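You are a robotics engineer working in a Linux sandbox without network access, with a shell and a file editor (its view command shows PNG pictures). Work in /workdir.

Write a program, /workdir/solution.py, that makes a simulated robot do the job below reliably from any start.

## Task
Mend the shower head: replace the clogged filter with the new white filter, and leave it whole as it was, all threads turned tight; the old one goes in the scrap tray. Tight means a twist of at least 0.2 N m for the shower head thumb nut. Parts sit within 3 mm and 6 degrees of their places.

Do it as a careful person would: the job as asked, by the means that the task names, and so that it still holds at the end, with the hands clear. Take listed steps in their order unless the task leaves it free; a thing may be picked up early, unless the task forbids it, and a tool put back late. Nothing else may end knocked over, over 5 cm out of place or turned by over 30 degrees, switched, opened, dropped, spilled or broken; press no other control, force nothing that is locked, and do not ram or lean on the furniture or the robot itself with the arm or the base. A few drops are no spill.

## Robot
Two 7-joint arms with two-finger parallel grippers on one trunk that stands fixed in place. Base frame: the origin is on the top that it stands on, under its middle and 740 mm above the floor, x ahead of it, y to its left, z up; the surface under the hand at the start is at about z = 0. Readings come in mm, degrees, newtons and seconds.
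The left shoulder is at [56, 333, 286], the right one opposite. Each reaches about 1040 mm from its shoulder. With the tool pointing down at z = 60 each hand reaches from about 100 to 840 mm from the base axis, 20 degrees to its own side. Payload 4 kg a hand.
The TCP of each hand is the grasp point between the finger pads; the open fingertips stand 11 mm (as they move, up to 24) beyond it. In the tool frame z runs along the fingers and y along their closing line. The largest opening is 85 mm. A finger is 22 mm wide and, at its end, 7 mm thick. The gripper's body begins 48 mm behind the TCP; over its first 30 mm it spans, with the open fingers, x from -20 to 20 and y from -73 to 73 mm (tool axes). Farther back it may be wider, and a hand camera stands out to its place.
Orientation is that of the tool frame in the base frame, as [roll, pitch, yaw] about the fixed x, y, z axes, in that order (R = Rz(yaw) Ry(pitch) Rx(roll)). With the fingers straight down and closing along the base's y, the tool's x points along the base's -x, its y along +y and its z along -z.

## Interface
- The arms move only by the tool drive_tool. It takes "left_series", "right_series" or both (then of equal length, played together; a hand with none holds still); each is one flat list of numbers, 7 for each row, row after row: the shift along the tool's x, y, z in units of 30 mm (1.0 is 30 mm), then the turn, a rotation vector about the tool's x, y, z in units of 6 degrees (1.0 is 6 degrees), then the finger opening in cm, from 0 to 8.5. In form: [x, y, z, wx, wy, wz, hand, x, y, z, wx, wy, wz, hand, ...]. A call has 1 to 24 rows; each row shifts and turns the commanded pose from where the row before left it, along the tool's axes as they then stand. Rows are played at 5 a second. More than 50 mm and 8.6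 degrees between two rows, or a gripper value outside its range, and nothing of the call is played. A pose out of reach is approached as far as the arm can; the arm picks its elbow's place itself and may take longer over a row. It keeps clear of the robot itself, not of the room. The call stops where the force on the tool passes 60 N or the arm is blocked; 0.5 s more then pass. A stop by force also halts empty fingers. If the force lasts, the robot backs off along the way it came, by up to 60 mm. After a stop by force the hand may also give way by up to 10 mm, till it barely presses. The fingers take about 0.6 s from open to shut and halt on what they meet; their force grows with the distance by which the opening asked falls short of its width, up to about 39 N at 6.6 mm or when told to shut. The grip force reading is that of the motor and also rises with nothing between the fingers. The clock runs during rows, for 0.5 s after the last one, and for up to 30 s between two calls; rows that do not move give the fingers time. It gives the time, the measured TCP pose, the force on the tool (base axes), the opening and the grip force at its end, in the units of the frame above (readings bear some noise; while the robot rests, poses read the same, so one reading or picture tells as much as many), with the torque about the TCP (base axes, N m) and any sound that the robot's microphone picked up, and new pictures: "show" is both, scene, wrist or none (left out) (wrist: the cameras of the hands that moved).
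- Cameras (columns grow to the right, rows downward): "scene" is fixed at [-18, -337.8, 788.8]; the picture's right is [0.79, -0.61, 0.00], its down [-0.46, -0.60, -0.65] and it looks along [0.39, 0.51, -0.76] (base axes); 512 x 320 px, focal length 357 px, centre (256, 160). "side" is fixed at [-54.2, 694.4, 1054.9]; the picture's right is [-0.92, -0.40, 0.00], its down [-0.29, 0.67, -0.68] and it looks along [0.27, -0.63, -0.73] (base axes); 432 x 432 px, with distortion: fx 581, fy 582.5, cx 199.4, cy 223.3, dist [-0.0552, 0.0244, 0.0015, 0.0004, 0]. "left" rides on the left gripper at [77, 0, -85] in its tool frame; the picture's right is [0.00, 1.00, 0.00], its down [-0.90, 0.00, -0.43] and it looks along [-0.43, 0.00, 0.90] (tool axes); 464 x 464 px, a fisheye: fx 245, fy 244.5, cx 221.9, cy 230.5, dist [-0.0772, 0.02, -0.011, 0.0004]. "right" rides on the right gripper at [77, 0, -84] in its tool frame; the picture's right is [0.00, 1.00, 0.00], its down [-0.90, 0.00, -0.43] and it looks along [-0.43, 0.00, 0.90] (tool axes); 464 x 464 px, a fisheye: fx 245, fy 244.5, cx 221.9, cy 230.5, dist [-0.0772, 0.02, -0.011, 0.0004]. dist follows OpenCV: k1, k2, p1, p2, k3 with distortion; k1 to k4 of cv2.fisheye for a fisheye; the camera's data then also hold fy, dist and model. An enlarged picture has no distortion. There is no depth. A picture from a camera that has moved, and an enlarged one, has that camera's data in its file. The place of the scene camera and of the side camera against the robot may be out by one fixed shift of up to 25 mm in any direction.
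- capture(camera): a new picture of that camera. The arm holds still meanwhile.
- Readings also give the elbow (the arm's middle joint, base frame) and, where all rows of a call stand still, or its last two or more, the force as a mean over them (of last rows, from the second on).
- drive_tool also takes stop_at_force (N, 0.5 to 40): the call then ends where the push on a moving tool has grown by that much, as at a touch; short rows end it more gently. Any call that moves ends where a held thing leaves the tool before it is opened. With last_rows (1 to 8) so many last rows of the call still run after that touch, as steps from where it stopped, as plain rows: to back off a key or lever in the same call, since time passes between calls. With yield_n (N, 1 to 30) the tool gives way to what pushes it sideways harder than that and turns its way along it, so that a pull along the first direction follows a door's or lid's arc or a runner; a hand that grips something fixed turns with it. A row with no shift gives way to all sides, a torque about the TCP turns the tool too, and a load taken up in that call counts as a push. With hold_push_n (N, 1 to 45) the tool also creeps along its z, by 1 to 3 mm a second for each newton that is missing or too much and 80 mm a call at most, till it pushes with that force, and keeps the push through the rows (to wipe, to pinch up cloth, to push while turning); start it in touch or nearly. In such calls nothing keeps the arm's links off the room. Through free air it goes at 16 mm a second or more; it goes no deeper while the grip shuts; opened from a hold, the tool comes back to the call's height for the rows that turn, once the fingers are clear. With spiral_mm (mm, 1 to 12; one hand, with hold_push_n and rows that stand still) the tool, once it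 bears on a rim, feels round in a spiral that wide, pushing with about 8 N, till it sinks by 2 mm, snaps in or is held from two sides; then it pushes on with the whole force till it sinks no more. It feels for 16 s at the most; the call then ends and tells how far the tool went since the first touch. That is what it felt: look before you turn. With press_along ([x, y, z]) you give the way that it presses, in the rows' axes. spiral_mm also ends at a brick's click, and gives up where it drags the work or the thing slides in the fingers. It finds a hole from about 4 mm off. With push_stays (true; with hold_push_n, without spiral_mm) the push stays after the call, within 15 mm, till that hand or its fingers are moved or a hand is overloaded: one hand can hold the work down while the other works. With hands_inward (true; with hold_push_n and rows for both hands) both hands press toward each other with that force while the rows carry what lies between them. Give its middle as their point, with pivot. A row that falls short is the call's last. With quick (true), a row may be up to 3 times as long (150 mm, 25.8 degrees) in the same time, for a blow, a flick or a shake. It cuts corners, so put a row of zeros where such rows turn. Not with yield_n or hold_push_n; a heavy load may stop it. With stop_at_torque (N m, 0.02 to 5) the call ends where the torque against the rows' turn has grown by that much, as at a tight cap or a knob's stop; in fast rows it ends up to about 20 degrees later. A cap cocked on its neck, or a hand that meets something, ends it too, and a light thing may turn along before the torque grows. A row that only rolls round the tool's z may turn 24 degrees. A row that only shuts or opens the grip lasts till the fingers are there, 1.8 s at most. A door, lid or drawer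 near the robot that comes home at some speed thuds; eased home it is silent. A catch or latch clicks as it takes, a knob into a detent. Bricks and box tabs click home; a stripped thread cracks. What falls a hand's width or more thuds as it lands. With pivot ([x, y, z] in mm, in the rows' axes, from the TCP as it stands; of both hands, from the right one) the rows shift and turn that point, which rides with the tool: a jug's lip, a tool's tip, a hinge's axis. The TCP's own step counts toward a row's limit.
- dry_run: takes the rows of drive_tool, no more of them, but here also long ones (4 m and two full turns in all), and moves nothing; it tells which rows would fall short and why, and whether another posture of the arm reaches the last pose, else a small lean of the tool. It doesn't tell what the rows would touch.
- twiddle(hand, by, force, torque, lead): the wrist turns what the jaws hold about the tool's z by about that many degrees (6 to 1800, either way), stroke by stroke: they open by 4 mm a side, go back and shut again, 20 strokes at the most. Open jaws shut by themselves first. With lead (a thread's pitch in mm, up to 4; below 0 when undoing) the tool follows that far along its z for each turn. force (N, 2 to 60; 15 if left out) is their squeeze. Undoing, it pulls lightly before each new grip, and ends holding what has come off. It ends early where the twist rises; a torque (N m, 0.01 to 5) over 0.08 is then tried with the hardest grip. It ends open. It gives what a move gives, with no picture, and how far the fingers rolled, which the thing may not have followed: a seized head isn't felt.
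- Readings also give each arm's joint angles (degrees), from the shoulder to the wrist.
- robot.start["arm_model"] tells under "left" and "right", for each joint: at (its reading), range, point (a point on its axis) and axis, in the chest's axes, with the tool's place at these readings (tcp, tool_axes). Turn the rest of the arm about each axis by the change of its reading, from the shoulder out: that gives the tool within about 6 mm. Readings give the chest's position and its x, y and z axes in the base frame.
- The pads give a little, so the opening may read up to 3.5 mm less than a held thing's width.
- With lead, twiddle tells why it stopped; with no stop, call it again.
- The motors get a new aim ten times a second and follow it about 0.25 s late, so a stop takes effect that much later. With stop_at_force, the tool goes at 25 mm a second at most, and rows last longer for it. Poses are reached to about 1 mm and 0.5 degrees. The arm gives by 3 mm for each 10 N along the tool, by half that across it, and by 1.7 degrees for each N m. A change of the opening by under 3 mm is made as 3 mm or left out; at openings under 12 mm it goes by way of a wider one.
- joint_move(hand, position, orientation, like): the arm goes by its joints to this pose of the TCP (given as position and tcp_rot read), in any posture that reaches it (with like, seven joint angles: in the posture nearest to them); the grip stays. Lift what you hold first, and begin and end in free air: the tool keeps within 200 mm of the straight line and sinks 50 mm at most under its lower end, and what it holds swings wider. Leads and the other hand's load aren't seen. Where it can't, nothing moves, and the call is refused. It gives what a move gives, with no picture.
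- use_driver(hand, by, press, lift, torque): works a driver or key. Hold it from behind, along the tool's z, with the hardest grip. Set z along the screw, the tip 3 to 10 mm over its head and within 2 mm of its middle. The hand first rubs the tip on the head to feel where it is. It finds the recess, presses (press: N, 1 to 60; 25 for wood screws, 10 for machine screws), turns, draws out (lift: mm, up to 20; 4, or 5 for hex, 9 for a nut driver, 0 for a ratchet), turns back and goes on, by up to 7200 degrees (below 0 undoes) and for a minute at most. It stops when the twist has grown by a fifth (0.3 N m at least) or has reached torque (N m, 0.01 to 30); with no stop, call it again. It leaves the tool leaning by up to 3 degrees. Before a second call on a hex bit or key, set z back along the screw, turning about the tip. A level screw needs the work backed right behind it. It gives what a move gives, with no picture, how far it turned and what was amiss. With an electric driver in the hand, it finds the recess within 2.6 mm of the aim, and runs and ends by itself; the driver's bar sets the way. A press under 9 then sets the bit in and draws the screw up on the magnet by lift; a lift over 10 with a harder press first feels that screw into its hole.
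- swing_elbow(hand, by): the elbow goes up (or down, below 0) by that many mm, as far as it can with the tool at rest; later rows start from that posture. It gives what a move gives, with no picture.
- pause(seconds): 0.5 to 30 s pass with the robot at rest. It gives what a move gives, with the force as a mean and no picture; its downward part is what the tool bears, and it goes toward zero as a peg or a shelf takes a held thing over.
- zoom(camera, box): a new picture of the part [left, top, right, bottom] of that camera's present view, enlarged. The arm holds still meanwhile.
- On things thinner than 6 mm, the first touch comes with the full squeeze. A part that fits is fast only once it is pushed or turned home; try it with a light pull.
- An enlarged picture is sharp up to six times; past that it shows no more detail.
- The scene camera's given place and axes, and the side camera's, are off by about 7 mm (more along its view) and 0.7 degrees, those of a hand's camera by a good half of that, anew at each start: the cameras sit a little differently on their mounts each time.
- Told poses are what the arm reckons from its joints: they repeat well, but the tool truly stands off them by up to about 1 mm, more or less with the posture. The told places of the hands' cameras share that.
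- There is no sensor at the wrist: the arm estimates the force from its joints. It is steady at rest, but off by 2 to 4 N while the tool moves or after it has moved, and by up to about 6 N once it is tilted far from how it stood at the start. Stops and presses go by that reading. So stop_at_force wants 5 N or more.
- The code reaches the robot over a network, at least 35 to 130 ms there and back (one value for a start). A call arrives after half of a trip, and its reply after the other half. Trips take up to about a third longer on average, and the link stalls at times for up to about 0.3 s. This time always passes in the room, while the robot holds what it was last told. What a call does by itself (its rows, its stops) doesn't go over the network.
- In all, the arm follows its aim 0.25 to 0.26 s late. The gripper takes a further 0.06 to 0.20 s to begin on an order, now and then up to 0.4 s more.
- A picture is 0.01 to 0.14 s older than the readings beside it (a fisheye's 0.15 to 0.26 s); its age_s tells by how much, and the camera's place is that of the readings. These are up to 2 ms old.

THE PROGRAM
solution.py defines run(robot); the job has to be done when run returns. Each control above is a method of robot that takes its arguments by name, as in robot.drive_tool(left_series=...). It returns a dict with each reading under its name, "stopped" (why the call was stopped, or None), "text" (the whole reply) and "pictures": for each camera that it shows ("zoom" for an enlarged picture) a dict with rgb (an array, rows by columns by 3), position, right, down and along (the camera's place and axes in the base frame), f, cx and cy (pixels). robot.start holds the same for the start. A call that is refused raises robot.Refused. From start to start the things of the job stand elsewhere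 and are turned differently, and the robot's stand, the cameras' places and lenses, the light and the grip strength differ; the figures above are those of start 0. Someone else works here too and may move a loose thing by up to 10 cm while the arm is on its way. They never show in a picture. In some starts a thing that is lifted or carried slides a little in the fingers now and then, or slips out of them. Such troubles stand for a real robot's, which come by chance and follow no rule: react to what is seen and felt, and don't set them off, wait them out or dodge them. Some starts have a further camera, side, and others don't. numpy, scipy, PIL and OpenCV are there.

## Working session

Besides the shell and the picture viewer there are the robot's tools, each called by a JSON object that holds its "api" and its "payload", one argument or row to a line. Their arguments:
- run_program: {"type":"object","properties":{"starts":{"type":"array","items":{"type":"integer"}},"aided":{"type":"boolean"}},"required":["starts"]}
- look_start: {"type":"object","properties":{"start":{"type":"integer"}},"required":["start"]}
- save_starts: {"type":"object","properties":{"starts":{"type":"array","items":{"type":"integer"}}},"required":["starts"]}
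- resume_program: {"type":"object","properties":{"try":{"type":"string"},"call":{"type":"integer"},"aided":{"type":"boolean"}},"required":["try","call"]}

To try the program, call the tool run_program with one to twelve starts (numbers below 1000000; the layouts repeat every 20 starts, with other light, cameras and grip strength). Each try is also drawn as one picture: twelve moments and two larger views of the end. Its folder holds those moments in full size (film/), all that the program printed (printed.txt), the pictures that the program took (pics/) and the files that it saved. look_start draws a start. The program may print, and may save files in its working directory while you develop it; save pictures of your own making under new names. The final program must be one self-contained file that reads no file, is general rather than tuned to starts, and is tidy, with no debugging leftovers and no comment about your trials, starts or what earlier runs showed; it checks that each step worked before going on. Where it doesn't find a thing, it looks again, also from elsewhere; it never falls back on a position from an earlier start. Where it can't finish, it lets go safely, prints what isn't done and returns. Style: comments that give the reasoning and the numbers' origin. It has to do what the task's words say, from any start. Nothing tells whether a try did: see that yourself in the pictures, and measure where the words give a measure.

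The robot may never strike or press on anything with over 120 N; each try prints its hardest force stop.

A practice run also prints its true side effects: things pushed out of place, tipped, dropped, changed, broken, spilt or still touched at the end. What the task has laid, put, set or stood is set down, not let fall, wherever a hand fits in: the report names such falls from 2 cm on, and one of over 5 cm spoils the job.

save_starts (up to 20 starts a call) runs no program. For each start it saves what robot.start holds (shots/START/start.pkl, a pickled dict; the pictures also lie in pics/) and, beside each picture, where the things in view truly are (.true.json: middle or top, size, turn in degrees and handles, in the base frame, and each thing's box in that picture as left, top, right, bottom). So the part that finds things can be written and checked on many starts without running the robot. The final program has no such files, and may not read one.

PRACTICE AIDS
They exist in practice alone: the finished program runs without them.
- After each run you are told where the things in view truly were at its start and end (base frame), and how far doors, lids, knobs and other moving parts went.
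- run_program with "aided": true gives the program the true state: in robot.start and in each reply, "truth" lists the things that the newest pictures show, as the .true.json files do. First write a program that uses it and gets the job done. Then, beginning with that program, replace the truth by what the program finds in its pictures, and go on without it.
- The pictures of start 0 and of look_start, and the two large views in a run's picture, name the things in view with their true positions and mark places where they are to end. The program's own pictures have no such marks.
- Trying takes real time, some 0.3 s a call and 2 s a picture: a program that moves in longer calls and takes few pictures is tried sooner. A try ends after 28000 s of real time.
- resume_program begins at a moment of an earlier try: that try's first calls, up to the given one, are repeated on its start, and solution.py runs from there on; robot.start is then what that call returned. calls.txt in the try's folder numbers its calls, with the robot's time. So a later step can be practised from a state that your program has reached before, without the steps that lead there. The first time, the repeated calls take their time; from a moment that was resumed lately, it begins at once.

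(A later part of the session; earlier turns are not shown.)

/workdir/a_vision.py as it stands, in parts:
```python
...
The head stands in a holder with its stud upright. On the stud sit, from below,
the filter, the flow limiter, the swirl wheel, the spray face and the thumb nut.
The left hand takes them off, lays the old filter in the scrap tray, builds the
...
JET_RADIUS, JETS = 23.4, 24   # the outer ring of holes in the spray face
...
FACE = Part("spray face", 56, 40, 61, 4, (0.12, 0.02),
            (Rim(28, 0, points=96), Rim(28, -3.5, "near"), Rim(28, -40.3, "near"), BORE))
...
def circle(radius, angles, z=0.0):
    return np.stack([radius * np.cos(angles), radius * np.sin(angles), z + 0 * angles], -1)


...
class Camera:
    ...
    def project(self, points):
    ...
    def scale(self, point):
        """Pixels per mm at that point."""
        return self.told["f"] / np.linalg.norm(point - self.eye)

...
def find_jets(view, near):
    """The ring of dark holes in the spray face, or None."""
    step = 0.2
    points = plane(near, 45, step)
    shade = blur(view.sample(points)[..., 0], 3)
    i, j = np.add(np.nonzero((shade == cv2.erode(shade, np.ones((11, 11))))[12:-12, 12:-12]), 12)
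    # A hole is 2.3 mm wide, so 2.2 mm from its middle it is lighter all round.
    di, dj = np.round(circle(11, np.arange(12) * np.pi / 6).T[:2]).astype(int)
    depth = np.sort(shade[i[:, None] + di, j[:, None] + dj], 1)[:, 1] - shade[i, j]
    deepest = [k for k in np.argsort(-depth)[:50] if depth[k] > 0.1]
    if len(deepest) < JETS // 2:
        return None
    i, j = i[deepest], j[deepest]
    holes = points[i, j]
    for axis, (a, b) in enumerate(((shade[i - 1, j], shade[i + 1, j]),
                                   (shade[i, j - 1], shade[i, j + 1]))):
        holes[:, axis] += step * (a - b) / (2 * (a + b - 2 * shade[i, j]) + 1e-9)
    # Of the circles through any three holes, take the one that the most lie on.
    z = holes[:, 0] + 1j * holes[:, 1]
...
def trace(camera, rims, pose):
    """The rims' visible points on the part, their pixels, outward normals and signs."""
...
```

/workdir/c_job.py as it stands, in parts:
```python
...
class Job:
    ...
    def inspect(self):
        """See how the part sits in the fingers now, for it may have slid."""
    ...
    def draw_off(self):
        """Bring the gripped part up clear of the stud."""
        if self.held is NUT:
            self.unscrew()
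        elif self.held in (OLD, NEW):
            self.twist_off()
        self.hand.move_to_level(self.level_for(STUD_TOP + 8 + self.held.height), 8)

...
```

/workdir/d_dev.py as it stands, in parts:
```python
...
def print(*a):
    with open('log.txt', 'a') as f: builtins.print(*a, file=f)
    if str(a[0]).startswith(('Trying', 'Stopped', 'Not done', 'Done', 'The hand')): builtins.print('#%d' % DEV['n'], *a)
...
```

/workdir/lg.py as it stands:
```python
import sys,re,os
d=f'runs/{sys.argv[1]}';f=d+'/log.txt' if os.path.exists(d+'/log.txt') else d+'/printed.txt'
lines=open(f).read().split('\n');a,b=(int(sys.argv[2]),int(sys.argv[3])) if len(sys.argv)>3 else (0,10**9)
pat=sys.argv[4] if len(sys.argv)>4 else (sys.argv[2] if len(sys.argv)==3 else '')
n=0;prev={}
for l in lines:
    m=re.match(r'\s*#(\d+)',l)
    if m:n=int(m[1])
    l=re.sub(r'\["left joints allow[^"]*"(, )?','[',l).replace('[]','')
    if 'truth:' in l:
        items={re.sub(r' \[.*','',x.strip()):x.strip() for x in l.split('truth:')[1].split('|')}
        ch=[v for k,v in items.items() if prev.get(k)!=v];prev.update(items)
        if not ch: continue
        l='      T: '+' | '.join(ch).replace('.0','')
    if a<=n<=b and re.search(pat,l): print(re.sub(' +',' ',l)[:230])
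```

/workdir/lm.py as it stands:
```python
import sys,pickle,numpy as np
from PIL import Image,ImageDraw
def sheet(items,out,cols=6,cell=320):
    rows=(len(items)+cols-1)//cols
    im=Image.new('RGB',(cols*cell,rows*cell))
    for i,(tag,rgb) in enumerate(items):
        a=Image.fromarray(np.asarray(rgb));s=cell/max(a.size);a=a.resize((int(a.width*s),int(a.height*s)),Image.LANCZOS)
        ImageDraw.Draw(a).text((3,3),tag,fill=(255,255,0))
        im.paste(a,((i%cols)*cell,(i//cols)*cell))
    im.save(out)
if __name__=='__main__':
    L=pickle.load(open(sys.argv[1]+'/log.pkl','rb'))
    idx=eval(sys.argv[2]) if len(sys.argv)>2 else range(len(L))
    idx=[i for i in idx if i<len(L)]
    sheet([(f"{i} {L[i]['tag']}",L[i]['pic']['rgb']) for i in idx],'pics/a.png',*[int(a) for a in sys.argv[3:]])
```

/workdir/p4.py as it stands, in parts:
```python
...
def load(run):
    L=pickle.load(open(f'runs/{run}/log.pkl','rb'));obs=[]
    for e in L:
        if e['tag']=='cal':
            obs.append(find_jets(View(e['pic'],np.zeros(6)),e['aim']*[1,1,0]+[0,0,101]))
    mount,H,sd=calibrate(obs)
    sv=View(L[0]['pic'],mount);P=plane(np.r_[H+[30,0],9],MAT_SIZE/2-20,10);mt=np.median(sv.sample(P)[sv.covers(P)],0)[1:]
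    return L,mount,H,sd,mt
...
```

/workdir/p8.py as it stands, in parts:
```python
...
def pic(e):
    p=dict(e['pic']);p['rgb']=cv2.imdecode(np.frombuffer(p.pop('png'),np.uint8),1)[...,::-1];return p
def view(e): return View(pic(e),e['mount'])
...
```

```bash
cd /workdir && for s in 2 15; do python3 lg.py 011_start$s | grep -B5 -A4 "did not get there" | cut -c1-330; echo; done; grep -h "out of reach" runs/011_start*/log.txt | cut -c1-400; for s in 2 6 7 8 10 11 13 15 16; do echo "start $s: $(python3 lg.py 011_start$s 'bears_twist|fasten>tighten' | sed -E 's/.*fasten>tighten.*rolled: ([0-9]*).*/\n  T\1/; s/.*fasten>tighten.*/\n  T/; s/.* w ([0-9.]*) g.*Mz ([-0-9.]*).*/\1:\2/' | tr '\n' ' ' | cut -c1-900)"; done
```

```text
 #411 t576 tighten>bears_twist at [326.1, 109.4, 126.2] aim [330.2 109.9 127.4] yaw 61 w 26.0 g 40 F [6.6, -0.9, -0.2] Mz 0.29 ['head pan, tilt: [-8.2, 59.6]'] 
 #412 t577 tighten>bears_twist at [325.7, 109.5, 126.3] aim [330.2 109.9 127.4] yaw 60 w 26.0 g 40 F [8.6, -1.1, -1.0] Mz 0.41 ['head pan, tilt: [-8.2, 59.6]'] 
 #413 t580 tighten>bears_twist at [326.1, 109.5, 126.2] aim [330.2 109.9 127.4] yaw 60 w 35.6 g 0 F [1.4, 0.1, -0.9] Mz 0.13 ['head pan, tilt: [-8.2, 59.6]'] 
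 #414 t581 tighten>release at [326.1, 109.5, 126.2] aim [330.2 109.9 127.4] yaw 60 w 35.6 g 0 F [1.3, -0.2, -0.9] Mz 0.13 ['head pan, tilt: [-8.2, 59.6]'] 
 #415 t582 tighten>release at [321.1, 109.2, 168.4] aim [330.2 109.9 170. ] yaw 60 w 35.6 g 0 F [2.2, -0.3, -0.7] Mz -0.03 ['head pan, tilt: [-8.2, 59.6]'] 
Trying the thumb nut again: the hand did not get there
 #416 t583 let_go>release at [321.0, 109.1, 168.2] aim [321.1 109.2 168.4] yaw 60 w 35.6 g 0 F [2.1, -0.4, -0.8] Mz -0.02 ['head pan, tilt: [-8.2, 59.6]'] 
 #417 t584 let_go>release at [320.1, 109.2, 169.2] aim [321.1 109.2 170. ] yaw 60 w 35.6 g 0 F [2.1, 0.4, -1.3] Mz 0.01 ['head pan, tilt: [-8.2, 59.6]'] 
 #418 t585 bring>take_posture at [320.1, 109.2, 169.2] aim [320.6 109.2 330. ] yaw 60 w 35.6 g 0 F [2.2, 0.4, -1.2] Mz 0.01 ['left hand out of reach, approached as far as the arm can: row 1 (row 1: joint 6, 7 at its end (1 is at t
 #419 t597 bring>take_posture at [330.2, 55.0, 329.7] aim [320.6 109.2 330. ] yaw 0 w 35.6 g 0 F [-0.8, -0.4, -0.5] Mz -0.07 ['head pan, tilt: [-8.2, 59.6]'] q [ 56 10 13 91 -2 79 -43]

 #415 t574 tighten>bears_twist at [326.8, 109.3, 127.7] aim [330.2 109.2 127.4] yaw 61 w 26.1 g 44 F [4.3, 0.1, 1.2] Mz 0.11 
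 #416 t576 tighten>bears_twist at [326.5, 109.3, 127.7] aim [330.2 109.2 127.4] yaw 61 w 26.1 g 44 F [6.9, 0.1, 1.1] Mz 0.19 
 #417 t578 tighten>bears_twist at [326.8, 109.3, 127.7] aim [330.2 109.2 127.4] yaw 60 w 36.0 g 0 F [-0.8, 0.4, 0.4] Mz -0.13 
 #418 t579 tighten>release at [326.8, 109.3, 127.7] aim [330.2 109.2 127.4] yaw 60 w 36.0 g 0 F [-0.8, 0.4, 0.4] Mz -0.14 
 #419 t580 tighten>release at [321.4, 109.3, 169.4] aim [330.2 109.2 170. ] yaw 60 w 36.0 g 0 F [0.5, -0.7, -2.8] Mz -0.47 
Trying the thumb nut again: the hand did not get there
 #420 t581 let_go>release at [321.4, 109.3, 169.2] aim [321.4 109.3 169.4] yaw 60 w 36.0 g 0 F [0.5, -0.7, -2.7] Mz -0.48 
 #421 t582 let_go>release at [321.4, 109.3, 169.2] aim [321.4 109.3 170. ] yaw 60 w 36.0 g 0 F [0.4, -0.8, -2.8] Mz -0.48 
 #422 t583 bring>take_posture at [319.5, 109.8, 195.7] aim [321.4 109.3 330. ] yaw 60 w 36.0 g 0 F [-0.3, 2.1, -1.1] Mz -0.26 ['left hand out of reach, approached as far as the arm can: row 2 (row 2: joint 6, 7 at its end (1 is at
 #423 t595 bring>take_posture at [329.7, 55.1, 330.0] aim [321.4 109.3 330. ] yaw 0 w 36.0 g 0 F [-0.4, 1.1, -0.8] Mz -0.17 q [ 24 12 -26 90 5 79 -51]

  #400 t550 bears_twist>take_nut at [327.4, 109.7, 124.6] aim [330.8 109.5 127.4] yaw 61 w 37.6 g 0 F [-0.5, 0.7, 0.6] Mz -0.04  ['left hand out of reach, approached as far as the arm can: row 5 (row 5: joint 6, 7 at its end (1 is at the shoulder); short by 2.0 mm and 8.0 degrees)'] 
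  #411 t569 bears_twist>take_nut at [329.8, 109.4, 127.3] aim [330.2 109.2 127.4] yaw 62 w 36.0 g 0 F [-0.2, 0.7, -2.2] Mz -0.19  ['left hand out of reach, approached as far as the arm can: row 6 (row 6: joint 6, 7 at its end (1 is at the shoulder); short by 1.0 mm and 10.0 degrees)'] 
  #422 t583 bring>take_posture at [319.5, 109.8, 195.7] aim [321.4 109.3 330. ] yaw 60 w 36.0 g 0 F [-0.3, 2.1, -1.1] Mz -0.26  ['left hand out of reach, approached as far as the arm can: row 2 (row 2: joint 6, 7 at its end (1 is at the shoulder); short by 27.0 mm and 0.0 degrees)'] q [   2   81 -126  115   66  118  175]
  #407 t571 bears_twist>take_nut at [328.3, 109.3, 125.9] aim [330.2 109.9 127.4] yaw 62 w 36.0 g 0 F [1.5, 0.5, 0.7] Mz 0.00  ['left hand out of reach, approached as far as the arm can: row 6 (row 6: joint 6, 7 at its end (1 is at the shoulder); short by 1.0 mm and 10.0 degrees)', 'head pan, tilt: [-8.2, 59.6]'] 
  #418 t585 bring>take_posture at [320.1, 109.2, 169.2] aim [320.6 109.2 330. ] yaw 60 w 35.6 g 0 F [2.2, 0.4, -1.2] Mz 0.01  ['left hand out of reach, approached as far as the arm can: row 1 (row 1: joint 6, 7 at its end (1 is at the shoulder); short by 27.0 mm and 0.0 degrees)', 'head pan, tilt: [-8.2, 59.6]'] q [   1   85 -124  116   68  117  175]
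  #524 t814 bears_twist>take_nut at [329.1, 109.8, 127.8] aim [330.2 109.9 127.4] yaw 62 w 36.0 g 0 F [0.9, 0.6, -0.2] Mz 0.00  ['left hand out of reach, approached as far as the arm can: row 5 (row 5: joint 6, 7 at its end (1 is at the shoulder); short by 1.0 mm and 10.0 degrees)', 'head pan, tilt: [-8.2, 59.6]'] 
  #422 t582 bears_twist>take_nut at [328.8, 160.4, 126.5] aim [329.8 160.7 127.4] yaw 62 w 36.0 g 0 F [0.5, 1.2, -1.2] Mz 0.00  ['left hand out of reach, approached as far as the arm can: row 4 (row 4: joint 6, 7 at its end (1 is at the shoulder); short by 1.0 mm and 14.0 degrees)'] 
start 2:    T27 36.0:0.00 26.0:0.09 26.0:0.30 26.0:0.29 26.0:0.41 35.6:0.13    T277 36.0:0.00 26.4:0.07 26.4:0.14 26.4:0.11 26.0:0.05 26.0:-0.08 26.0:-0.13 35.6:0.05    T45 36.0:-0.04 26.8:0.26 26.8:0.38 35.6:0.04 
start 6:    T32 36.5:0.01 26.5:0.27 26.5:0.13 25.9:0.17 25.9:0.02 25.1:0.05 25.1:0.28 35.9:0.07    T11 35.9:0.06 26.7:0.26 26.7:0.19 26.5:0.19 26.5:0.17 25.9:0.10 25.1:0.12 35.9:0.16    T11 35.9:0.11 26.7:0.27 26.7:0.33 26.7:0.21 26.5:0.18 25.9:0.23 25.9:0.07 35.9:0.07    T22 35.9:0.05 26.7:0.20 26.7:0.20 26.7:0.22 26.7:0.28 26.5:0.25 26.5:0.21 36.5:0.21    T23 35.9:0.01 26.7:0.30 26.7:0.44 26.7:0.26 26.7:0.20 26.5:0.31 26.5:0.14 35.9:0.05    T23 35.9:0.19 26.7:0.35 26.7:0.28 26.7:0.36 26.7:0.23 26.5:0.17 26.5:0.07 36.5:-0.01    T140 35.9:0.05 25.9:0.16 25.1:0.14 25.1:0.08 25.1:0.07 24.8:0.30 25.1:0.42 35.9:0.17    T12 35.9:0.21 25.9:0.06 25.9:0.08 25.1:0.01 25.1:0.08 25.1:0.33 24.8:0.35 35.9:0.08    T18 35.9:0.14 25.9:0.19 25.9:0.11 25.1:0.17 25.1:0.05 25.1:0.06 24.8:0.40 35.9:0.09 
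start 7:    T55 34.9:0.37 25.2:0.68 25.2:0.75 36.0:0.26 
start 8:    T272 36.0:0.00 25.2:-0.05 24.8:0.01 24.8:0.00 24.8:0.08 24.8:0.12 24.8:0.17 35.6:0.00    T21 35.6:0.03 26.8:0.25 26.8:0.19 26.4:0.19 26.4:0.18 26.4:0.12 24.8:-0.05 36.0:0.05    T41 36.0:0.01 26.8:0.30 26.8:0.25 26.8:0.23 26.8:0.27 26.8:0.28 26.4:0.17 36.4:0.09    T30 36.0:-0.02 26.8:0.40 36.8:0.09 
start 10:    T320 36.1:0.07 26.9:0.24 26.3:0.27 26.3:0.28 26.3:0.18 26.0:0.14 25.2:0.17 36.1:0.17    T11 36.1:0.10 26.9:0.41 26.9:0.39 26.9:0.35 26.3:0.33 26.3:0.27 26.3:0.24 36.1:0.20    T23 36.1:0.12 26.9:0.43 26.9:0.38 26.9:0.32 26.9:0.37 26.9:0.37 26.3:0.35 36.4:0.15    T30 36.1:0.14 26.9:0.49 26.9:0.47 26.9:0.44 26.9:0.48 26.9:0.36 26.9:0.33 36.4:0.12    T2 35.6:0.23 26.9:0.52 26.9:0.49 26.9:0.47 26.9:0.44 26.9:0.40 26.9:0.36 36.7:0.17    T2 35.6:0.16 26.9:0.55 36.7:0.17 
start 11:    T271 37.6:-0.04 25.2:-0.03 25.2:-0.04 25.2:-0.08 25.2:-0.11 25.2:-0.11 25.2:-0.03 35.6:-0.03    T22 35.6:-0.01 26.8:0.28 26.8:0.19 26.8:0.14 26.5:0.09 26.5:0.09 25.9:0.09 36.0:0.09    T22 36.0:-0.10 26.8:0.32 36.4:-0.01 
start 13:    T481 36.0:-0.24 25.7:0.48 36.5:-0.09 
start 15:    T277 36.0:-0.19 26.1:-0.06 26.1:0.02 26.1:0.11 26.1:0.19 36.0:-0.13    T206 36.0:-0.07 26.7:0.10 26.7:0.11 26.7:0.03 26.7:0.01 26.7:-0.01 26.7:-0.14 36.5:-0.25    T30 36.0:-0.13 26.7:0.27 35.7:-0.09 
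start 16:    T360 37.4:-0.12 25.2:0.00 35.7:-0.03    T11 36.0:-0.06 24.8:-0.20 24.8:-0.18 24.8:-0.13 24.8:0.18 25.2:0.36 36.0:-0.10 
```

```bash
cd /workdir && cat > p11.py <<'E'
from p8 import *
from lm import sheet
import a_vision as A
def draw(v,rims,pose,tag):
    im=np.clip(v.told['rgb']*1.2,0,255).astype(np.uint8)
    for (u,w) in trace(v,rims,pose)[1]: cv2.circle(im,(int(u*8),int(w*8)),8,(0,255,255),-1,cv2.LINE_AA,3)
    return tag,im
if __name__=='__main__':
    items=[]
    for d in sorted(glob.glob('runs/011*')):
        for e in pickle.load(open(d+'/log.pkl','rb')):
            if 'head_is_lifted' in e['tag'] and 'unscrew' in e['tag']:
                t=[t for t in e['truth'] if 'spray' in t['name']]
                name,pose,sup=e['fits'][0]
                print(d,e['n'],t and t[0]['foot_top_z'][0]+40,pose,round(sup,2))
                if d[-2:] in('12','14') : items.append(draw(view(e),FACE.rims,pose,d[-7:]+' %s'%t[0]['foot_top_z']))
    sheet(items[:6],'pics/a.png',3,464)
E
python3 p11.py
```

```text
runs/011_start10 67 105.0 [329.72 208.67 105.7    1.04   0.37] 0.4
runs/011_start10 74 107.0 [329.39 208.86 107.89   1.19   0.35] 0.42
runs/011_start10 81 101.0 [329.68 208.87 100.83   0.67   0.35] 0.46
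runs/011_start11 63 106.0 [331.15 110.72 106.09   0.39   0.2 ] 0.5
runs/011_start11 70 106.0 [331.62 109.94 106.72   0.67   0.34] 0.48
runs/011_start11 77 106.0 [331.9  111.33 106.58  -0.21   0.66] 0.5
runs/011_start11 84 101.0 [330.73 110.38 101.59   0.08  -0.08] 0.49
runs/011_start12 67 106.0 [330.6  158.75 103.12  -0.02   0.69] 0.47
runs/011_start13 68 106.0 [331.66 159.1  105.54   0.22   0.49] 0.5
runs/011_start13 75 101.0 [331.26 158.94 100.51   0.62   0.52] 0.58
runs/011_start14 67 106.0 [281.1  111.37 106.43  -0.19   0.25] 0.5
runs/011_start14 74 106.0 [281.51 112.43 104.62   2.9   -1.88] 0.46
runs/011_start14 81 101.0 [280.53 110.43 100.79   0.57   0.25] 0.49
runs/011_start14 531 106.0 [281.1  111.9  103.1   -0.34   0.48] 0.33
runs/011_start15 64 106.0 [330.22 108.35 106.87   1.1   -0.07] 0.54
runs/011_start15 71 106.0 [330.86 109.55 105.67   0.45   0.32] 0.55
runs/011_start15 78 101.0 [330.92 108.81 101.25   0.36   0.18] 0.51
runs/011_start15 464 106.0 [330.6  108.37 106.43   0.91   0.26] 0.52
runs/011_start15 471 106.0 [330.56 109.05 106.14   0.63   0.08] 0.53
runs/011_start15 478 101.0 [330.7  109.42 101.23   0.16   0.18] 0.51
runs/011_start16 67 107.0 [330.88 161.89 106.65   0.46   0.45] 0.43
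runs/011_start16 74 107.0 [331.27 161.96 106.93  -0.51   0.51] 0.44
runs/011_start16 81 106.0 [330.8  162.95 105.23  -0.52   0.37] 0.4
runs/011_start16 88 101.0 [329.95 161.1  100.1    0.53  -0.14] 0.47
runs/011_start2 67 107.0 [330.63 111.35 107.11   0.23   0.37] 0.56
runs/011_start2 74 108.0 [331.09 110.68 107.63   0.35   0.38] 0.55
runs/011_start2 81 101.0 [330.65 109.72 100.81   0.34   0.57] 0.56
runs/011_start2 457 107.0 [330.76 111.64 106.91   0.41   0.53] 0.53
runs/011_start2 464 106.0 [330.01 111.82 105.25  -0.04  -0.42] 0.44
runs/011_start2 471 101.0 [330.87 110.72 101.05  -0.1   -0.07] 0.52
runs/011_start4 64 105.0 [330.22 159.02 105.2    1.05   0.15] 0.52
runs/011_start4 71 105.0 [329.54 158.93 105.59   1.    -0.26] 0.52
runs/011_start4 78 101.0 [330.65 159.56 100.92   0.08   0.14] 0.51
runs/011_start6 63 105.0 [330.57 164.15 106.02  -0.78   0.24] 0.43
runs/011_start6 70 105.0 [330.17 162.22 106.11   0.2   -0.02] 0.46
runs/011_start6 77 107.0 [330.69 163.04 108.25  -0.21   0.5 ] 0.45
runs/011_start6 84 101.0 [330.1  161.6  101.48   0.85   0.17] 0.49
runs/011_start6 527 105.0 [330.08 162.49 106.14   0.4   -0.1 ] 0.48
runs/011_start6 534 105.0 [330.44 163.79 106.53  -0.37   0.13] 0.45
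runs/011_start6 541 105.0 [329.94 163.74 106.02  -0.39  -0.19] 0.5
runs/011_start6 548 101.0 [330.26 161.61 101.3    1.2    0.02] 0.52
runs/011_start7 61 105.0 [328.69 160.45 106.22   0.83  -0.4 ] 0.52
runs/011_start7 68 105.0 [329.28 160.94 106.08  -0.18  -0.34] 0.51
runs/011_start7 75 105.0 [328.76 161.15 106.76   0.12  -0.34] 0.54
runs/011_start7 82 105.0 [329.24 160.71 105.66   0.99   0.35] 0.48
runs/011_start7 89 101.0 [329.95 160.92 101.84   0.01   0.04] 0.57
runs/011_start8 65 106.0 [329.59 161.22 106.26   0.3   -0.07] 0.6
runs/011_start8 72 106.0 [330.07 161.38 106.51   0.2    0.22] 0.57
runs/011_start8 79 105.0 [329.87 161.91 105.24  -0.14   0.43] 0.55
runs/011_start8 86 101.0 [330.31 160.4  100.92   0.46   0.57] 0.52
```

View /workdir/pics/a.png

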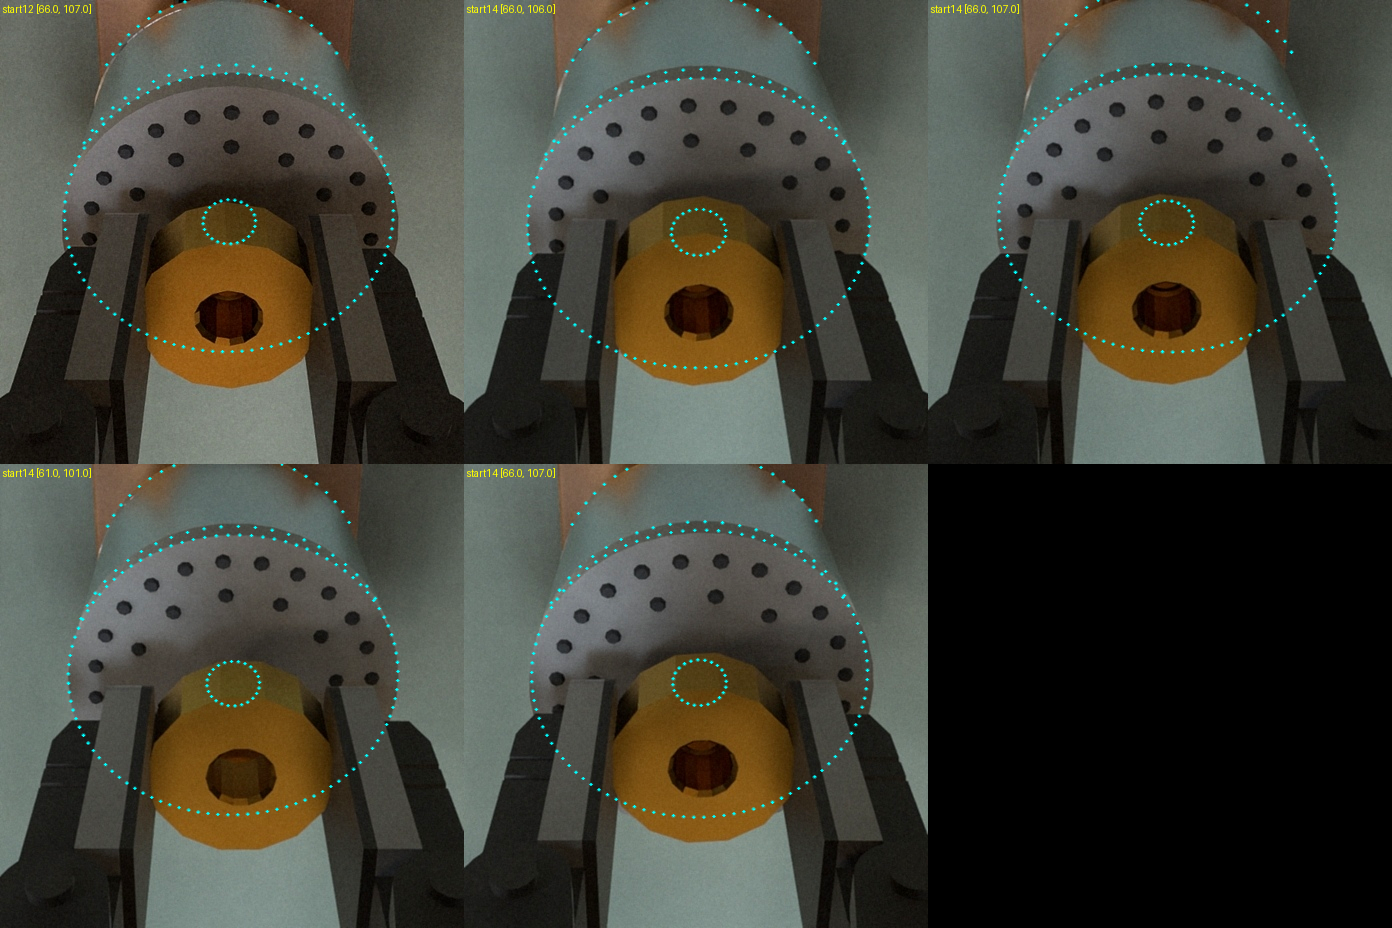

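```bash
cd /workdir && cat > p12.py <<'E'
from p8 import *
import a_vision as A, inspect, re
src=inspect.getsource(A.find_jets).replace('JETS // 2','10').replace('< 0.12','< 0.15');exec(src,A.__dict__)
def height(jets):
    sp=2*np.pi/JETS;phase=np.angle(np.exp(1j*JETS*jets.angles).sum())/JETS
    ang=np.round((jets.angles-phase)/sp)*sp
    f=lambda x:(jets.view.project(circle(JET_RADIUS,ang+x[3])+x[:3])-jets.pixels).ravel()/jets.view.scale(jets.centre)
    r=least_squares(f,np.r_[jets.centre,phase],loss='soft_l1',f_scale=0.3)
    return r.x[:3],r.fun.std()
out={}
for d in sorted(glob.glob('runs/01[01]*')):
    for e in pickle.load(open(d+'/log.pkl','rb')):
        if 'unscrew' in e['tag'] and e['fits'] and e['fits'][0][0]=='spray face':
            t=[t for t in e['truth'] if 'spray' in t['name']]
            j=A.find_jets(view(e),np.r_[e['head'],101])
            tz=np.mean(t[0]['foot_top_z'])+20
            out.setdefault(d[5:],[]).append('%.1f>%s'%(tz,'None' if j is None else '%.1f(%d)'%(height(j)[0][2],len(j.angles))))
for k,v in out.items(): print(k,*v[:12])
print()
for d in sorted(glob.glob('runs/011*')):
    print(d,*['%s>%.1f'%([t['foot_top_z'][0]+52 for t in e['truth'] if 'body' in t['name']],e['fits'][0][1][2]) for e in pickle.load(open(d+'/log.pkl','rb')) if 'twist_off' in e['tag'] and e['fits']])
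E
python3 p12.py
```

```text
010_start0 101.0>100.7(13) 101.0>101.0(14) 101.0>100.2(14) 101.0>100.8(13) 101.0>100.5(13) 101.0>100.7(14)
010_start1 101.0>102.1(16) 101.0>102.0(14) 101.0>101.6(15) 101.0>101.6(13) 101.0>101.3(15)
010_start19 101.0>100.7(14) 101.0>100.5(14) 101.0>100.9(16) 101.0>100.8(15) 101.0>101.1(16) 101.0>100.2(15)
010_start3 101.0>100.3(14) 106.5>105.2(13) 101.0>100.4(15) 101.0>100.1(13) 107.0>105.6(14)
010_start5 101.0>101.0(15)
010_start9 101.0>100.6(14) 101.0>100.5(13) 101.0>100.5(14)
011_start10 105.5>105.5(13) 107.5>107.7(13) 101.0>101.5(15)
011_start11 106.0>105.8(13) 106.5>106.4(13) 106.5>106.4(13) 101.0>None
011_start12 106.5>105.9(13)
011_start13 106.0>105.4(13) 101.0>100.8(15)
011_start14 106.0>106.1(13) 106.5>106.0(13) 101.0>100.4(15) 106.5>106.4(13)
011_start15 106.5>106.2(13) 106.0>105.6(13) 101.0>101.1(14) 106.5>106.0(14) 106.0>105.8(13) 101.0>101.3(14)
011_start16 107.0>106.5(13) 107.5>106.9(13) 106.5>105.3(13) 101.0>100.6(16)
011_start2 107.0>106.7(13) 108.0>107.0(13) 101.0>100.6(13) 107.5>107.0(14) 106.5>105.6(13) 101.0>100.6(13)
011_start4 105.5>105.8(13) 105.5>105.6(13) 101.0>100.9(15)
011_start6 105.5>105.8(13) 105.5>105.8(13) 107.5>107.9(13) 101.0>101.6(14) 105.5>105.9(14) 106.0>106.3(13) 105.5>105.6(13) 101.0>101.4(14)
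011_start7 106.0>105.6(13) 105.5>105.3(13) 105.5>106.1(13) 105.5>105.8(13) 101.0>101.4(15)
011_start8 106.0>105.9(12) 106.0>105.8(12) 105.5>104.9(12) 101.0>101.1(16)

runs/011_start10 [61.0]>61.0 [61.0]>61.4 [61.0]>61.8 [61.0]>61.9 [61.0]>61.8 [61.0]>61.7 [61.0]>61.5
runs/011_start11 [61.0]>61.6 [61.0]>60.8 [61.0]>62.3 [61.0]>61.8 [61.0]>61.9 [61.0]>61.8 [61.0]>62.1
runs/011_start12
runs/011_start13 [61.0]>61.0 [61.0]>58.3 [61.0]>61.6 [61.0]>61.0 [61.0]>61.0 [61.0]>61.0 [61.0]>61.3
runs/011_start14 [61.0]>61.4 [61.0]>61.2 [61.0]>61.7 [61.0]>61.4 [61.0]>61.4 [61.0]>61.4 [61.0]>61.0
runs/011_start15 [61.0]>60.5 [61.0]>60.8 [61.0]>61.0 [61.0]>60.8 [61.0]>61.3 [61.0]>61.0 [61.0]>60.9
runs/011_start16 [61.0]>60.8 [61.0]>61.0 [61.0]>61.1 [61.0]>61.0 [61.0]>60.6 [61.0]>61.1 [61.0]>61.1
runs/011_start2 [61.0]>60.8 [61.0]>61.1 [61.0]>61.6 [61.0]>61.5 [61.0]>61.3 [61.0]>61.2 [61.0]>61.1
runs/011_start4 [61.0]>59.9 [61.0]>57.8 [61.0]>61.3 [61.0]>61.2 [61.0]>61.3 [61.0]>61.1 [61.0]>61.3
runs/011_start6 [61.0]>62.4 [61.0]>59.7 [61.0]>62.0 [61.0]>61.9 [61.0]>61.8 [61.0]>61.6 [61.0]>62.1
runs/011_start7 [61.0]>62.0 [61.0]>61.5 [61.0]>59.4 [61.0]>61.9 [61.0]>62.0 [61.0]>61.9 [61.0]>62.0
runs/011_start8 [61.0]>60.8 [61.0]>60.7 [61.0]>58.5 [61.0]>60.0 [61.0]>61.1 [61.0]>61.1 [61.0]>61.3
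```

```bash
cd /workdir && python3 lg.py 011_start4 318 345 | cut -c1-250; cat > p13.py <<'E'
from p8 import *
from lm import sheet
L=pickle.load(open('runs/011_start4/log.pkl','rb'))
it=[(str(e['n'])+e['tag'][-3],np.clip(pic(e)['rgb']*1.2,0,255).astype(np.uint8)) for e in L if 328<=e['n']<=350]
sheet(it[:8],'pics/a.png',4,400)
print([e['truth'] for e in L if 336<=e['n']<=342][-1])
E
python3 p13.py
```

```text
 #318 t430 stack>press at [330.7, 158.9, 108.0] aim [330.3 159.4 103.7] yaw 0 w 40.0 g 45 F [0.7, -1.1, 13.2] Mz 0.15 
 #319 t431 bring>stack at [330.5, 159.0, 108.1] aim [330.3 159.4 107.5] yaw 0 w 40.0 g 45 F [2.3, -1.9, 5.6] Mz 0.17 
 #320 t432 stack>release at [330.3, 158.9, 107.7] aim [330.4 159.2 107.8] yaw 0 w 51.5 g 0 F [3.1, -1.2, 1.5] Mz 0.22 
 #321 t434 stack>release at [330.4, 158.8, 170.5] aim [330.4 159.2 170. ] yaw -0 w 51.5 g 0 F [1.5, 0.5, -1.8] Mz -0.13 
 #322 t435 locate>travel at [330.3, 158.8, 170.2] aim [329.9 159.1 170. ] yaw -0 w 51.5 g 0 F [1.6, 0.6, -1.8] Mz -0.12 q [ 19 14 -16 120 5 47 -38]
 T: white filter [330, 159] z[61, 73] tilt0 | swirl wheel [331, 160] z[84, 95] tilt0
 fit[77] swirl wheel [330.11 158.97 95. -0.18 -0.52] sup 0.77
===== put on the spray face call 323
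 #324 t437 locate>travel at [440.1, 209.6, 169.1] aim [440.4 208.7 170. ] yaw 0 w 51.5 g 0 F [1.0, 0.2, -1.0] Mz -0.07 q [ 8 22 -12 107 5 52 -23]
 fit[78] spray face [440.32 208.43 49.96 -0.18 0.17] sup 0.72
 #326 t439 bring>fetch at [440.3, 208.6, 91.4] aim [440.3 208.4 91.9] yaw 0 w 74.7 g 0 F [1.0, -1.0, 1.9] Mz -0.01 
 fit[79] spray face [440.23 208.7 49.41 -0.05 0.01] sup 0.87
 #328 t441 bring>fetch at [439.6, 208.5, 51.6] aim [440.2 208.7 51.9] yaw 0 w 74.7 g 0 F [1.7, 0.2, 0.2] Mz 0.20 
 #329 t442 fetch>settle at [440.7, 209.1, 51.8] aim [440.5 208.8 52. ] yaw 0 w 74.7 g 0 F [1.6, 0.2, 0.8] Mz 0.16 
 #330 t443 fetch>settle at [440.6, 209.1, 51.7] aim [440.1 208.6 52. ] yaw 0 w 74.7 g 0 F [1.6, 0.3, 0.8] Mz 0.16 
 #331 t444 fetch>settle at [440.1, 208.2, 52.3] aim [440. 208.5 52. ] yaw -0 w 74.7 g 0 F [1.2, -0.6, 0.5] Mz 0.02 
 #332 t446 fetch>shut_on at [440.0, 208.2, 52.4] aim [440.05 208.35 52.15] yaw -0 w 56.1 g 45 F [0.8, -0.4, 0.7] Mz 0.01 
 #333 t447 bring>fetch at [439.6, 207.8, 67.3] aim [440. 208.4 66.9] yaw -0 w 56.1 g 45 F [2.4, -1.4, -0.4] Mz -0.04 
 T: spray face [440, 209] z[24, 64] tilt0
 fit[80] spray face [440.11 208.17 64.24 -0.5 0.17] sup 0.69
 #335 t449 find_tip>travel at [385.7, 189.6, 169.6] aim [294.9 159.1 170. ] yaw -0 w 42.8 g 0 F [2.6, -1.8, -0.9] Mz 0.07 STOP stopped in row 8 (left hand): the held thing left the tool; the commanded pose is now the measured one 
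Trying the spray face again: stopped in row 8 (left hand): the held thing left the tool; the commanded pose is now the measured one
 #336 t450 let_go>release at [385.6, 189.4, 169.8] aim [385.7 189.6 169.6] yaw -0 w 68.8 g 0 F [1.4, -2.3, -1.3] Mz -0.03 
 #337 t451 let_go>release at [385.6, 189.4, 169.8] aim [385.7 189.6 170. ] yaw -0 w 68.8 g 0 F [1.4, -2.2, -1.3] Mz -0.04 
 #338 t453 bring>take_posture at [385.7, 190.1, 330.9] aim [385.6 189.5 330. ] yaw -0 w 68.8 g 0 F [2.9, -0.7, 1.5] Mz -0.02 q [ 12 7 -12 95 2 78 -25]
 #339 t455 bring>take_posture at [329.6, 99.5, 329.8] aim [385.6 189.5 330. ] yaw -0 w 68.8 g 0 F [1.9, 0.2, 0.6] Mz -0.05 q [ 24 7 -19 95 3 78 -43]
 #340 t458 locate>travel at [440.1, 209.1, 170.2] aim [440.3 208.4 170. ] yaw 0 w 68.8 g 0 F [1.5, -0.8, 1.0] Mz 0.15 q [ 9 22 -11 107 5 51 -23]
 T: spray face [368, 221] z[2, 72] tilt90
 fit[81] spray face [432.84 199.43 55.68 1.1 -2.02] sup 0.08
 #342 t461 surveys>travel at [330.0, 100.7, 330.7] aim [330. 100. 330.] yaw -0 w 68.8 g 0 F [1.7, 0.1, 1.5] Mz 0.06 q [ 23 7 -20 95 2 78 -43]
 #344 t463 locate>travel at [333.9, 160.9, 169.7] aim [334. 160. 170.] yaw -0 w 68.8 g 0 F [0.2, -1.0, -1.7] Mz 0.08 q [ 18 14 -16 120 5 46 -37]
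 fit[83] spray face [327.57 158.58 50.09 0.84 -3.1 ] sup 0.37
[{'name': 'white filter', 'centre': [330.0, 159.0, 67.0], 'size': [40.0, 38.0, 12.0], 'yaw': 102.0, 'tilt': 0, 'foot_top_z': [61.0, 73.0]}, {'name': 'flow limiter', 'centre': [331.0, 160.0, 79.0], 'size': [30.0, 29.0, 11.0], 'yaw': -89.0, 'tilt': 0, 'foot_top_z': [73.0, 84.0]}, {'name': 'swirl wheel', 'centre': [331.0, 160.0, 90.0], 'size': [40.0, 40.0, 11.0], 'yaw': -89.0, 'tilt': 0, 'foot_top_z': [84.0, 95.0]}, {'name': 'spray face', 'centre': [368.0, 221.0, 37.0], 'size': [56.0, 55.0, 40.0], 'yaw': -121.0, 'tilt': 90, 'foot_top_z': [2.0, 72.0]}, {'name': 'shower head thumb nut', 'centre': [399.0, 280.0, 16.0], 'size': [27.0, 27.0, 14.0], 'yaw': -98.0, 'tilt': 0, 'foot_top_z': [9.0, 23.0]}, {'name': 'clogged filter', 'centre': [311.0, -120.0, 19.0], 'size': [40.0, 38.0, 12.0], 'yaw': -89.0, 'tilt': 0, 'foot_top_z': [13.0, 25.0]}, {'name': 'scrap tray', 'top': [310.0, -120.0, 13.0], 'size': [94.0, 79.0], 'yaw': -90.0}, {'name': 'shower head body', 'centre': [330.0, 160.0, 61.0], 'size': [56.0, 56.0, 103.0], 'yaw': -91.0, 'tilt': 0, 'foot_top_z': [9.0, 112.0]}, {'name': 'shower head parts board', 'centre': [360.0, 160.0, 13.0], 'size': [780.0, 330.0, 26.0], 'yaw': -90.0, 'tilt': 0, 'foot_top_z': [0.0, 26.0]}, {'name': 'shower head leaflet', 'centre': [644.0, 193.0, 133.0], 'size': [420.0, 193.0, 265.0], 'yaw': -89.0, 'tilt': 0, 'foot_top_z': [0.0, 265.0]}, {'name': 'scrap tray', 'centre': [310.0, -120.0, 20.0], 'size': [100.0, 85.0, 22.0], 'yaw': -90.0, 'tilt': 0, 'foot_top_z': [9.0, 31.0]}]
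```

View /workdir/pics/a.png

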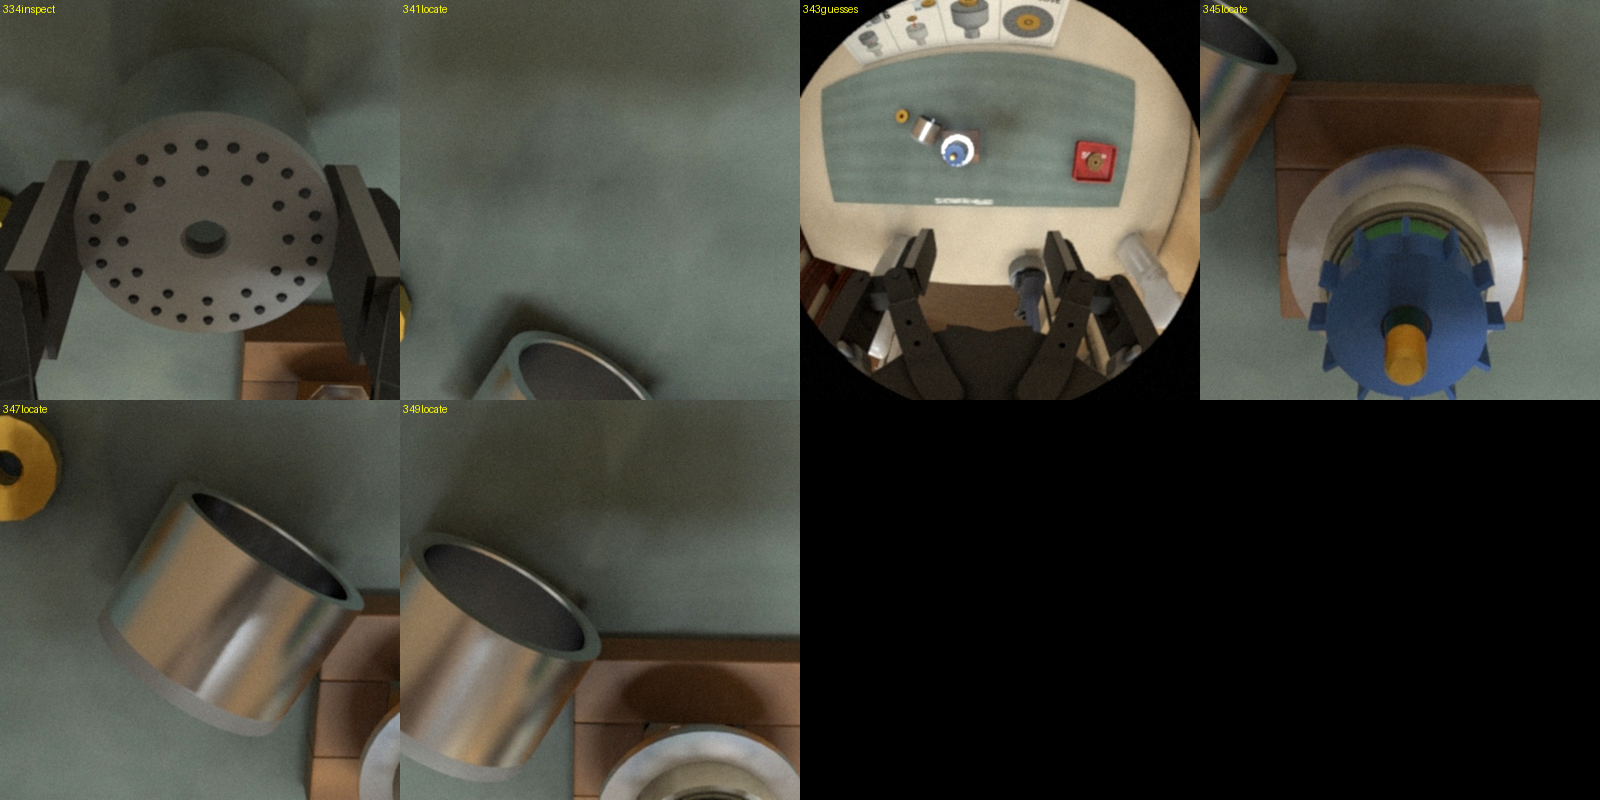

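```bash
cd /workdir && for s in 2 4 6 7 8 10 11 12 13 14 15 16; do echo "start $s"; python3 - <<E
import pickle,numpy as np
L=pickle.load(open('runs/011_start$s/log.pkl','rb'))
out=[];last=None
for e in L:
    if 'inspect' in e['tag'] and e['fits']:
        n,p,s=e['fits'][0]
        if 'unscrew' in e['tag'] or 'fasten' in e['tag'][-4:-2]: continue
        h=e['axes'].T@(p[:3]-e['at'])
        if n!=last: out.append('\n   '+n[:9])
        last=n
        out.append('(%.1f %.1f|%.0f)'%(h[0],h[2],np.hypot(*p[3:])))
print(*out)
E
done 2>&1 | grep -v '^$' | cut -c1-140 | paste -sd' ' | sed 's/start/\nstart/g; s/   */ /g'
```

```text
start 2 thumb nut (1.5 10.9|1) spray fac (0.2 2.4|1) swirl whe (0.0 13.2|0) flow limi (-0.0 14.4|0) filter (-0.0 12.9|0) (0.5 12.7|0) (0.2 13.1|0) (0.4 12.8|0) (0.1 13.0|0) flow limi (0.5 14.8|0) (0.4 14.6|0) (0.4 14.7|0) swirl whe (0.0 14.6|0) (-0.1 14.8|0) (-0.0 14.9|0) spray fac (0.5 1.9|0) (0.9 2.0|0) (0.2 2.3|0) thumb nut (-0.8 12.7|1) (-0.5 13.0|1) (-0.4 12.7|1) (0.7 11.8|0) (1.2 11.8|1) (1.1 11.6|1) 
start 4 thumb nut (-0.8 11.5|1) spray fac (0.3 2.5|0) swirl whe (0.2 14.1|0) flow limi (0.2 15.5|0) filter (0.8 12.6|0) (0.8 12.4|0) (0.2 12.7|1) (0.1 12.5|0) (-0.3 12.5|0) flow limi (0.1 16.0|0) (0.3 15.9|0) (0.1 15.9|0) swirl whe (-0.4 13.6|0) (-0.4 14.0|0) (-0.1 13.3|0) spray fac (0.5 3.1|1) 
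start 6 thumb nut (1.7 12.0|0) spray fac (-0.4 2.1|0) swirl whe (-1.4 13.4|0) flow limi (0.2 14.4|0) filter (-1.1 11.9|1) (-0.4 11.7|1) (-0.3 12.4|0) (0.8 12.3|0) (1.0 12.4|0) flow limi (-0.9 15.2|1) (-0.8 15.1|1) (-0.8 14.9|1) swirl whe (-0.1 14.0|0) (-0.2 14.4|1) (-0.1 14.1|0) spray fac (-0.3 2.4|0) (-0.4 2.6|0) (-0.6 2.4|0) thumb nut (-0.9 12.9|1) (-0.9 13.1|1) (-1.0 13.0|1) (1.4 12.8|0) (0.6 12.5|1) (0.5 12.2|1) 
start 7 thumb nut (-0.5 12.8|1) spray fac (1.3 1.1|0) swirl whe (0.3 13.0|0) flow limi (0.6 13.3|1) filter (0.7 11.4|0) (0.8 11.4|0) (-0.2 13.3|0) (0.3 13.4|0) (-0.1 13.3|0) flow limi (0.1 14.5|0) (-0.0 14.8|1) (-0.2 14.3|0) swirl whe (-0.3 14.8|1) (-0.0 14.9|1) (0.2 14.6|1) spray fac (0.2 1.0|0) (0.3 1.4|1) (0.3 1.7|0) thumb nut (-0.7 13.6|1) (-0.5 13.7|1) (-0.6 13.8|1) 
start 8 thumb nut (0.6 11.5|0) spray fac (0.1 1.8|1) swirl whe (0.8 12.8|0) flow limi (-0.4 14.8|0) filter (-0.7 12.3|1) (-0.2 12.6|1) (-0.1 12.3|0) (-0.1 12.3|0) (-0.1 12.6|0) flow limi (-0.3 15.4|0) (-0.7 15.9|0) (-0.5 15.8|1) swirl whe (-0.5 13.5|0) (-0.4 14.0|0) (-0.5 13.5|0) spray fac (-0.0 1.4|1) (0.1 1.3|1) (-0.2 1.5|0) thumb nut (-0.8 14.1|0) (-0.7 14.6|0) (-1.1 14.2|0) 
start 10 thumb nut (-1.1 11.7|0) spray fac (-0.3 1.3|0) swirl whe (0.3 12.5|1) flow limi (-0.3 14.0|0) filter (1.4 11.5|1) (0.7 11.5|1) (-0.5 11.7|0) (-0.4 11.7|0) (-0.3 11.9|0) flow limi (-0.5 14.3|0) (-0.4 14.4|0) (-1.1 14.7|0) swirl whe (-0.2 14.1|0) (0.3 14.4|0) (-0.1 14.3|1) spray fac (0.7 1.5|1) (0.9 1.5|1) (0.7 1.9|1) thumb nut (-0.3 12.1|1) (-0.1 12.1|1) (-0.2 11.8|1) 
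start 11 thumb nut (1.0 12.6|1) spray fac (-0.5 1.4|0) swirl whe (0.2 13.4|0) flow limi (0.1 14.8|0) filter (-0.1 12.5|1) (-0.1 12.3|1) (0.5 13.0|0) (0.5 13.1|0) (-0.0 13.2|0) flow limi (-0.1 14.9|0) (0.0 15.4|0) (-0.1 15.3|0) swirl whe (0.1 13.9|0) (0.2 14.2|0) (0.4 13.2|1) spray fac (0.1 3.0|0) (-0.1 3.0|1) (0.2 3.1|1) thumb nut (-0.1 13.8|1) (-0.3 14.8|1) (-0.4 13.9|1) 
start 12 thumb nut (-1.6 11.4|0) 
start 13 thumb nut (0.6 12.4|2) spray fac (-0.2 2.3|0) swirl whe (0.2 14.1|0) flow limi (-0.0 14.9|1) filter (-0.1 13.9|1) (-0.2 13.9|0) (0.4 13.6|0) (1.2 13.4|0) (1.4 13.5|0) flow limi (-0.1 16.1|0) (-0.5 16.2|0) (-0.1 16.5|0) swirl whe (-0.3 15.2|0) (-0.2 15.1|0) (0.1 14.8|0) spray fac (-0.0 1.9|0) (0.4 2.2|0) (0.1 2.1|1) thumb nut (-0.9 14.2|0) (-1.1 14.4|0) (-0.8 13.9|0) 
start 14 thumb nut (1.6 12.3|1) spray fac (0.5 2.0|0) swirl whe (-0.4 13.0|1) flow limi (0.0 14.9|1) filter (-0.4 12.9|0) (0.1 12.8|1) (0.3 13.7|0) (1.4 13.2|0) (1.0 13.3|0) flow limi (0.2 15.8|0) (-0.1 16.0|0) (0.2 15.7|0) swirl whe (0.1 14.3|0) (0.3 14.4|0) (0.0 14.1|0) spray fac (0.4 2.8|1) (0.2 2.9|1) (-0.1 2.6|1) thumb nut (0.8 14.0|1) (0.7 14.1|1) (0.9 13.4|1) (2.2 11.6|2) 
start 15 thumb nut (-1.1 12.4|1) spray fac (-1.1 2.6|0) swirl whe (0.0 13.4|0) flow limi (0.3 15.0|0) filter (-0.0 12.7|1) (-0.4 12.4|1) (0.5 13.0|0) (0.5 13.4|1) (0.3 13.3|1) flow limi (0.1 15.5|0) (-0.1 15.8|1) (-0.1 15.7|0) swirl whe (0.3 13.6|1) (0.2 13.8|0) (0.3 13.5|1) spray fac (0.2 1.4|0) (0.2 1.6|0) (0.2 1.6|0) thumb nut (-0.6 14.0|1) (-1.0 14.6|1) (-0.9 14.2|1) (-0.6 13.0|1) (0.2 13.4|0) (0.5 13.0|0) 
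start 16 thumb nut (1.8 12.7|0) spray fac (0.8 2.3|1) swirl whe (-0.1 13.4|0) flow limi (-0.1 15.8|0) filter (-0.5 12.9|1) (-0.2 12.9|1) (-0.4 12.9|0) (-0.2 12.8|0) (-0.4 13.2|0) flow limi (0.4 16.4|0) (0.2 16.9|0) (0.1 16.8|0) swirl whe (0.1 14.8|0) (-0.3 14.7|1) (-0.0 14.7|0) spray fac (0.2 2.1|0) (0.2 2.6|1) (-0.0 2.1|0) thumb nut (1.0 13.9|2) (0.9 13.9|1) (0.5 13.9|1)
```

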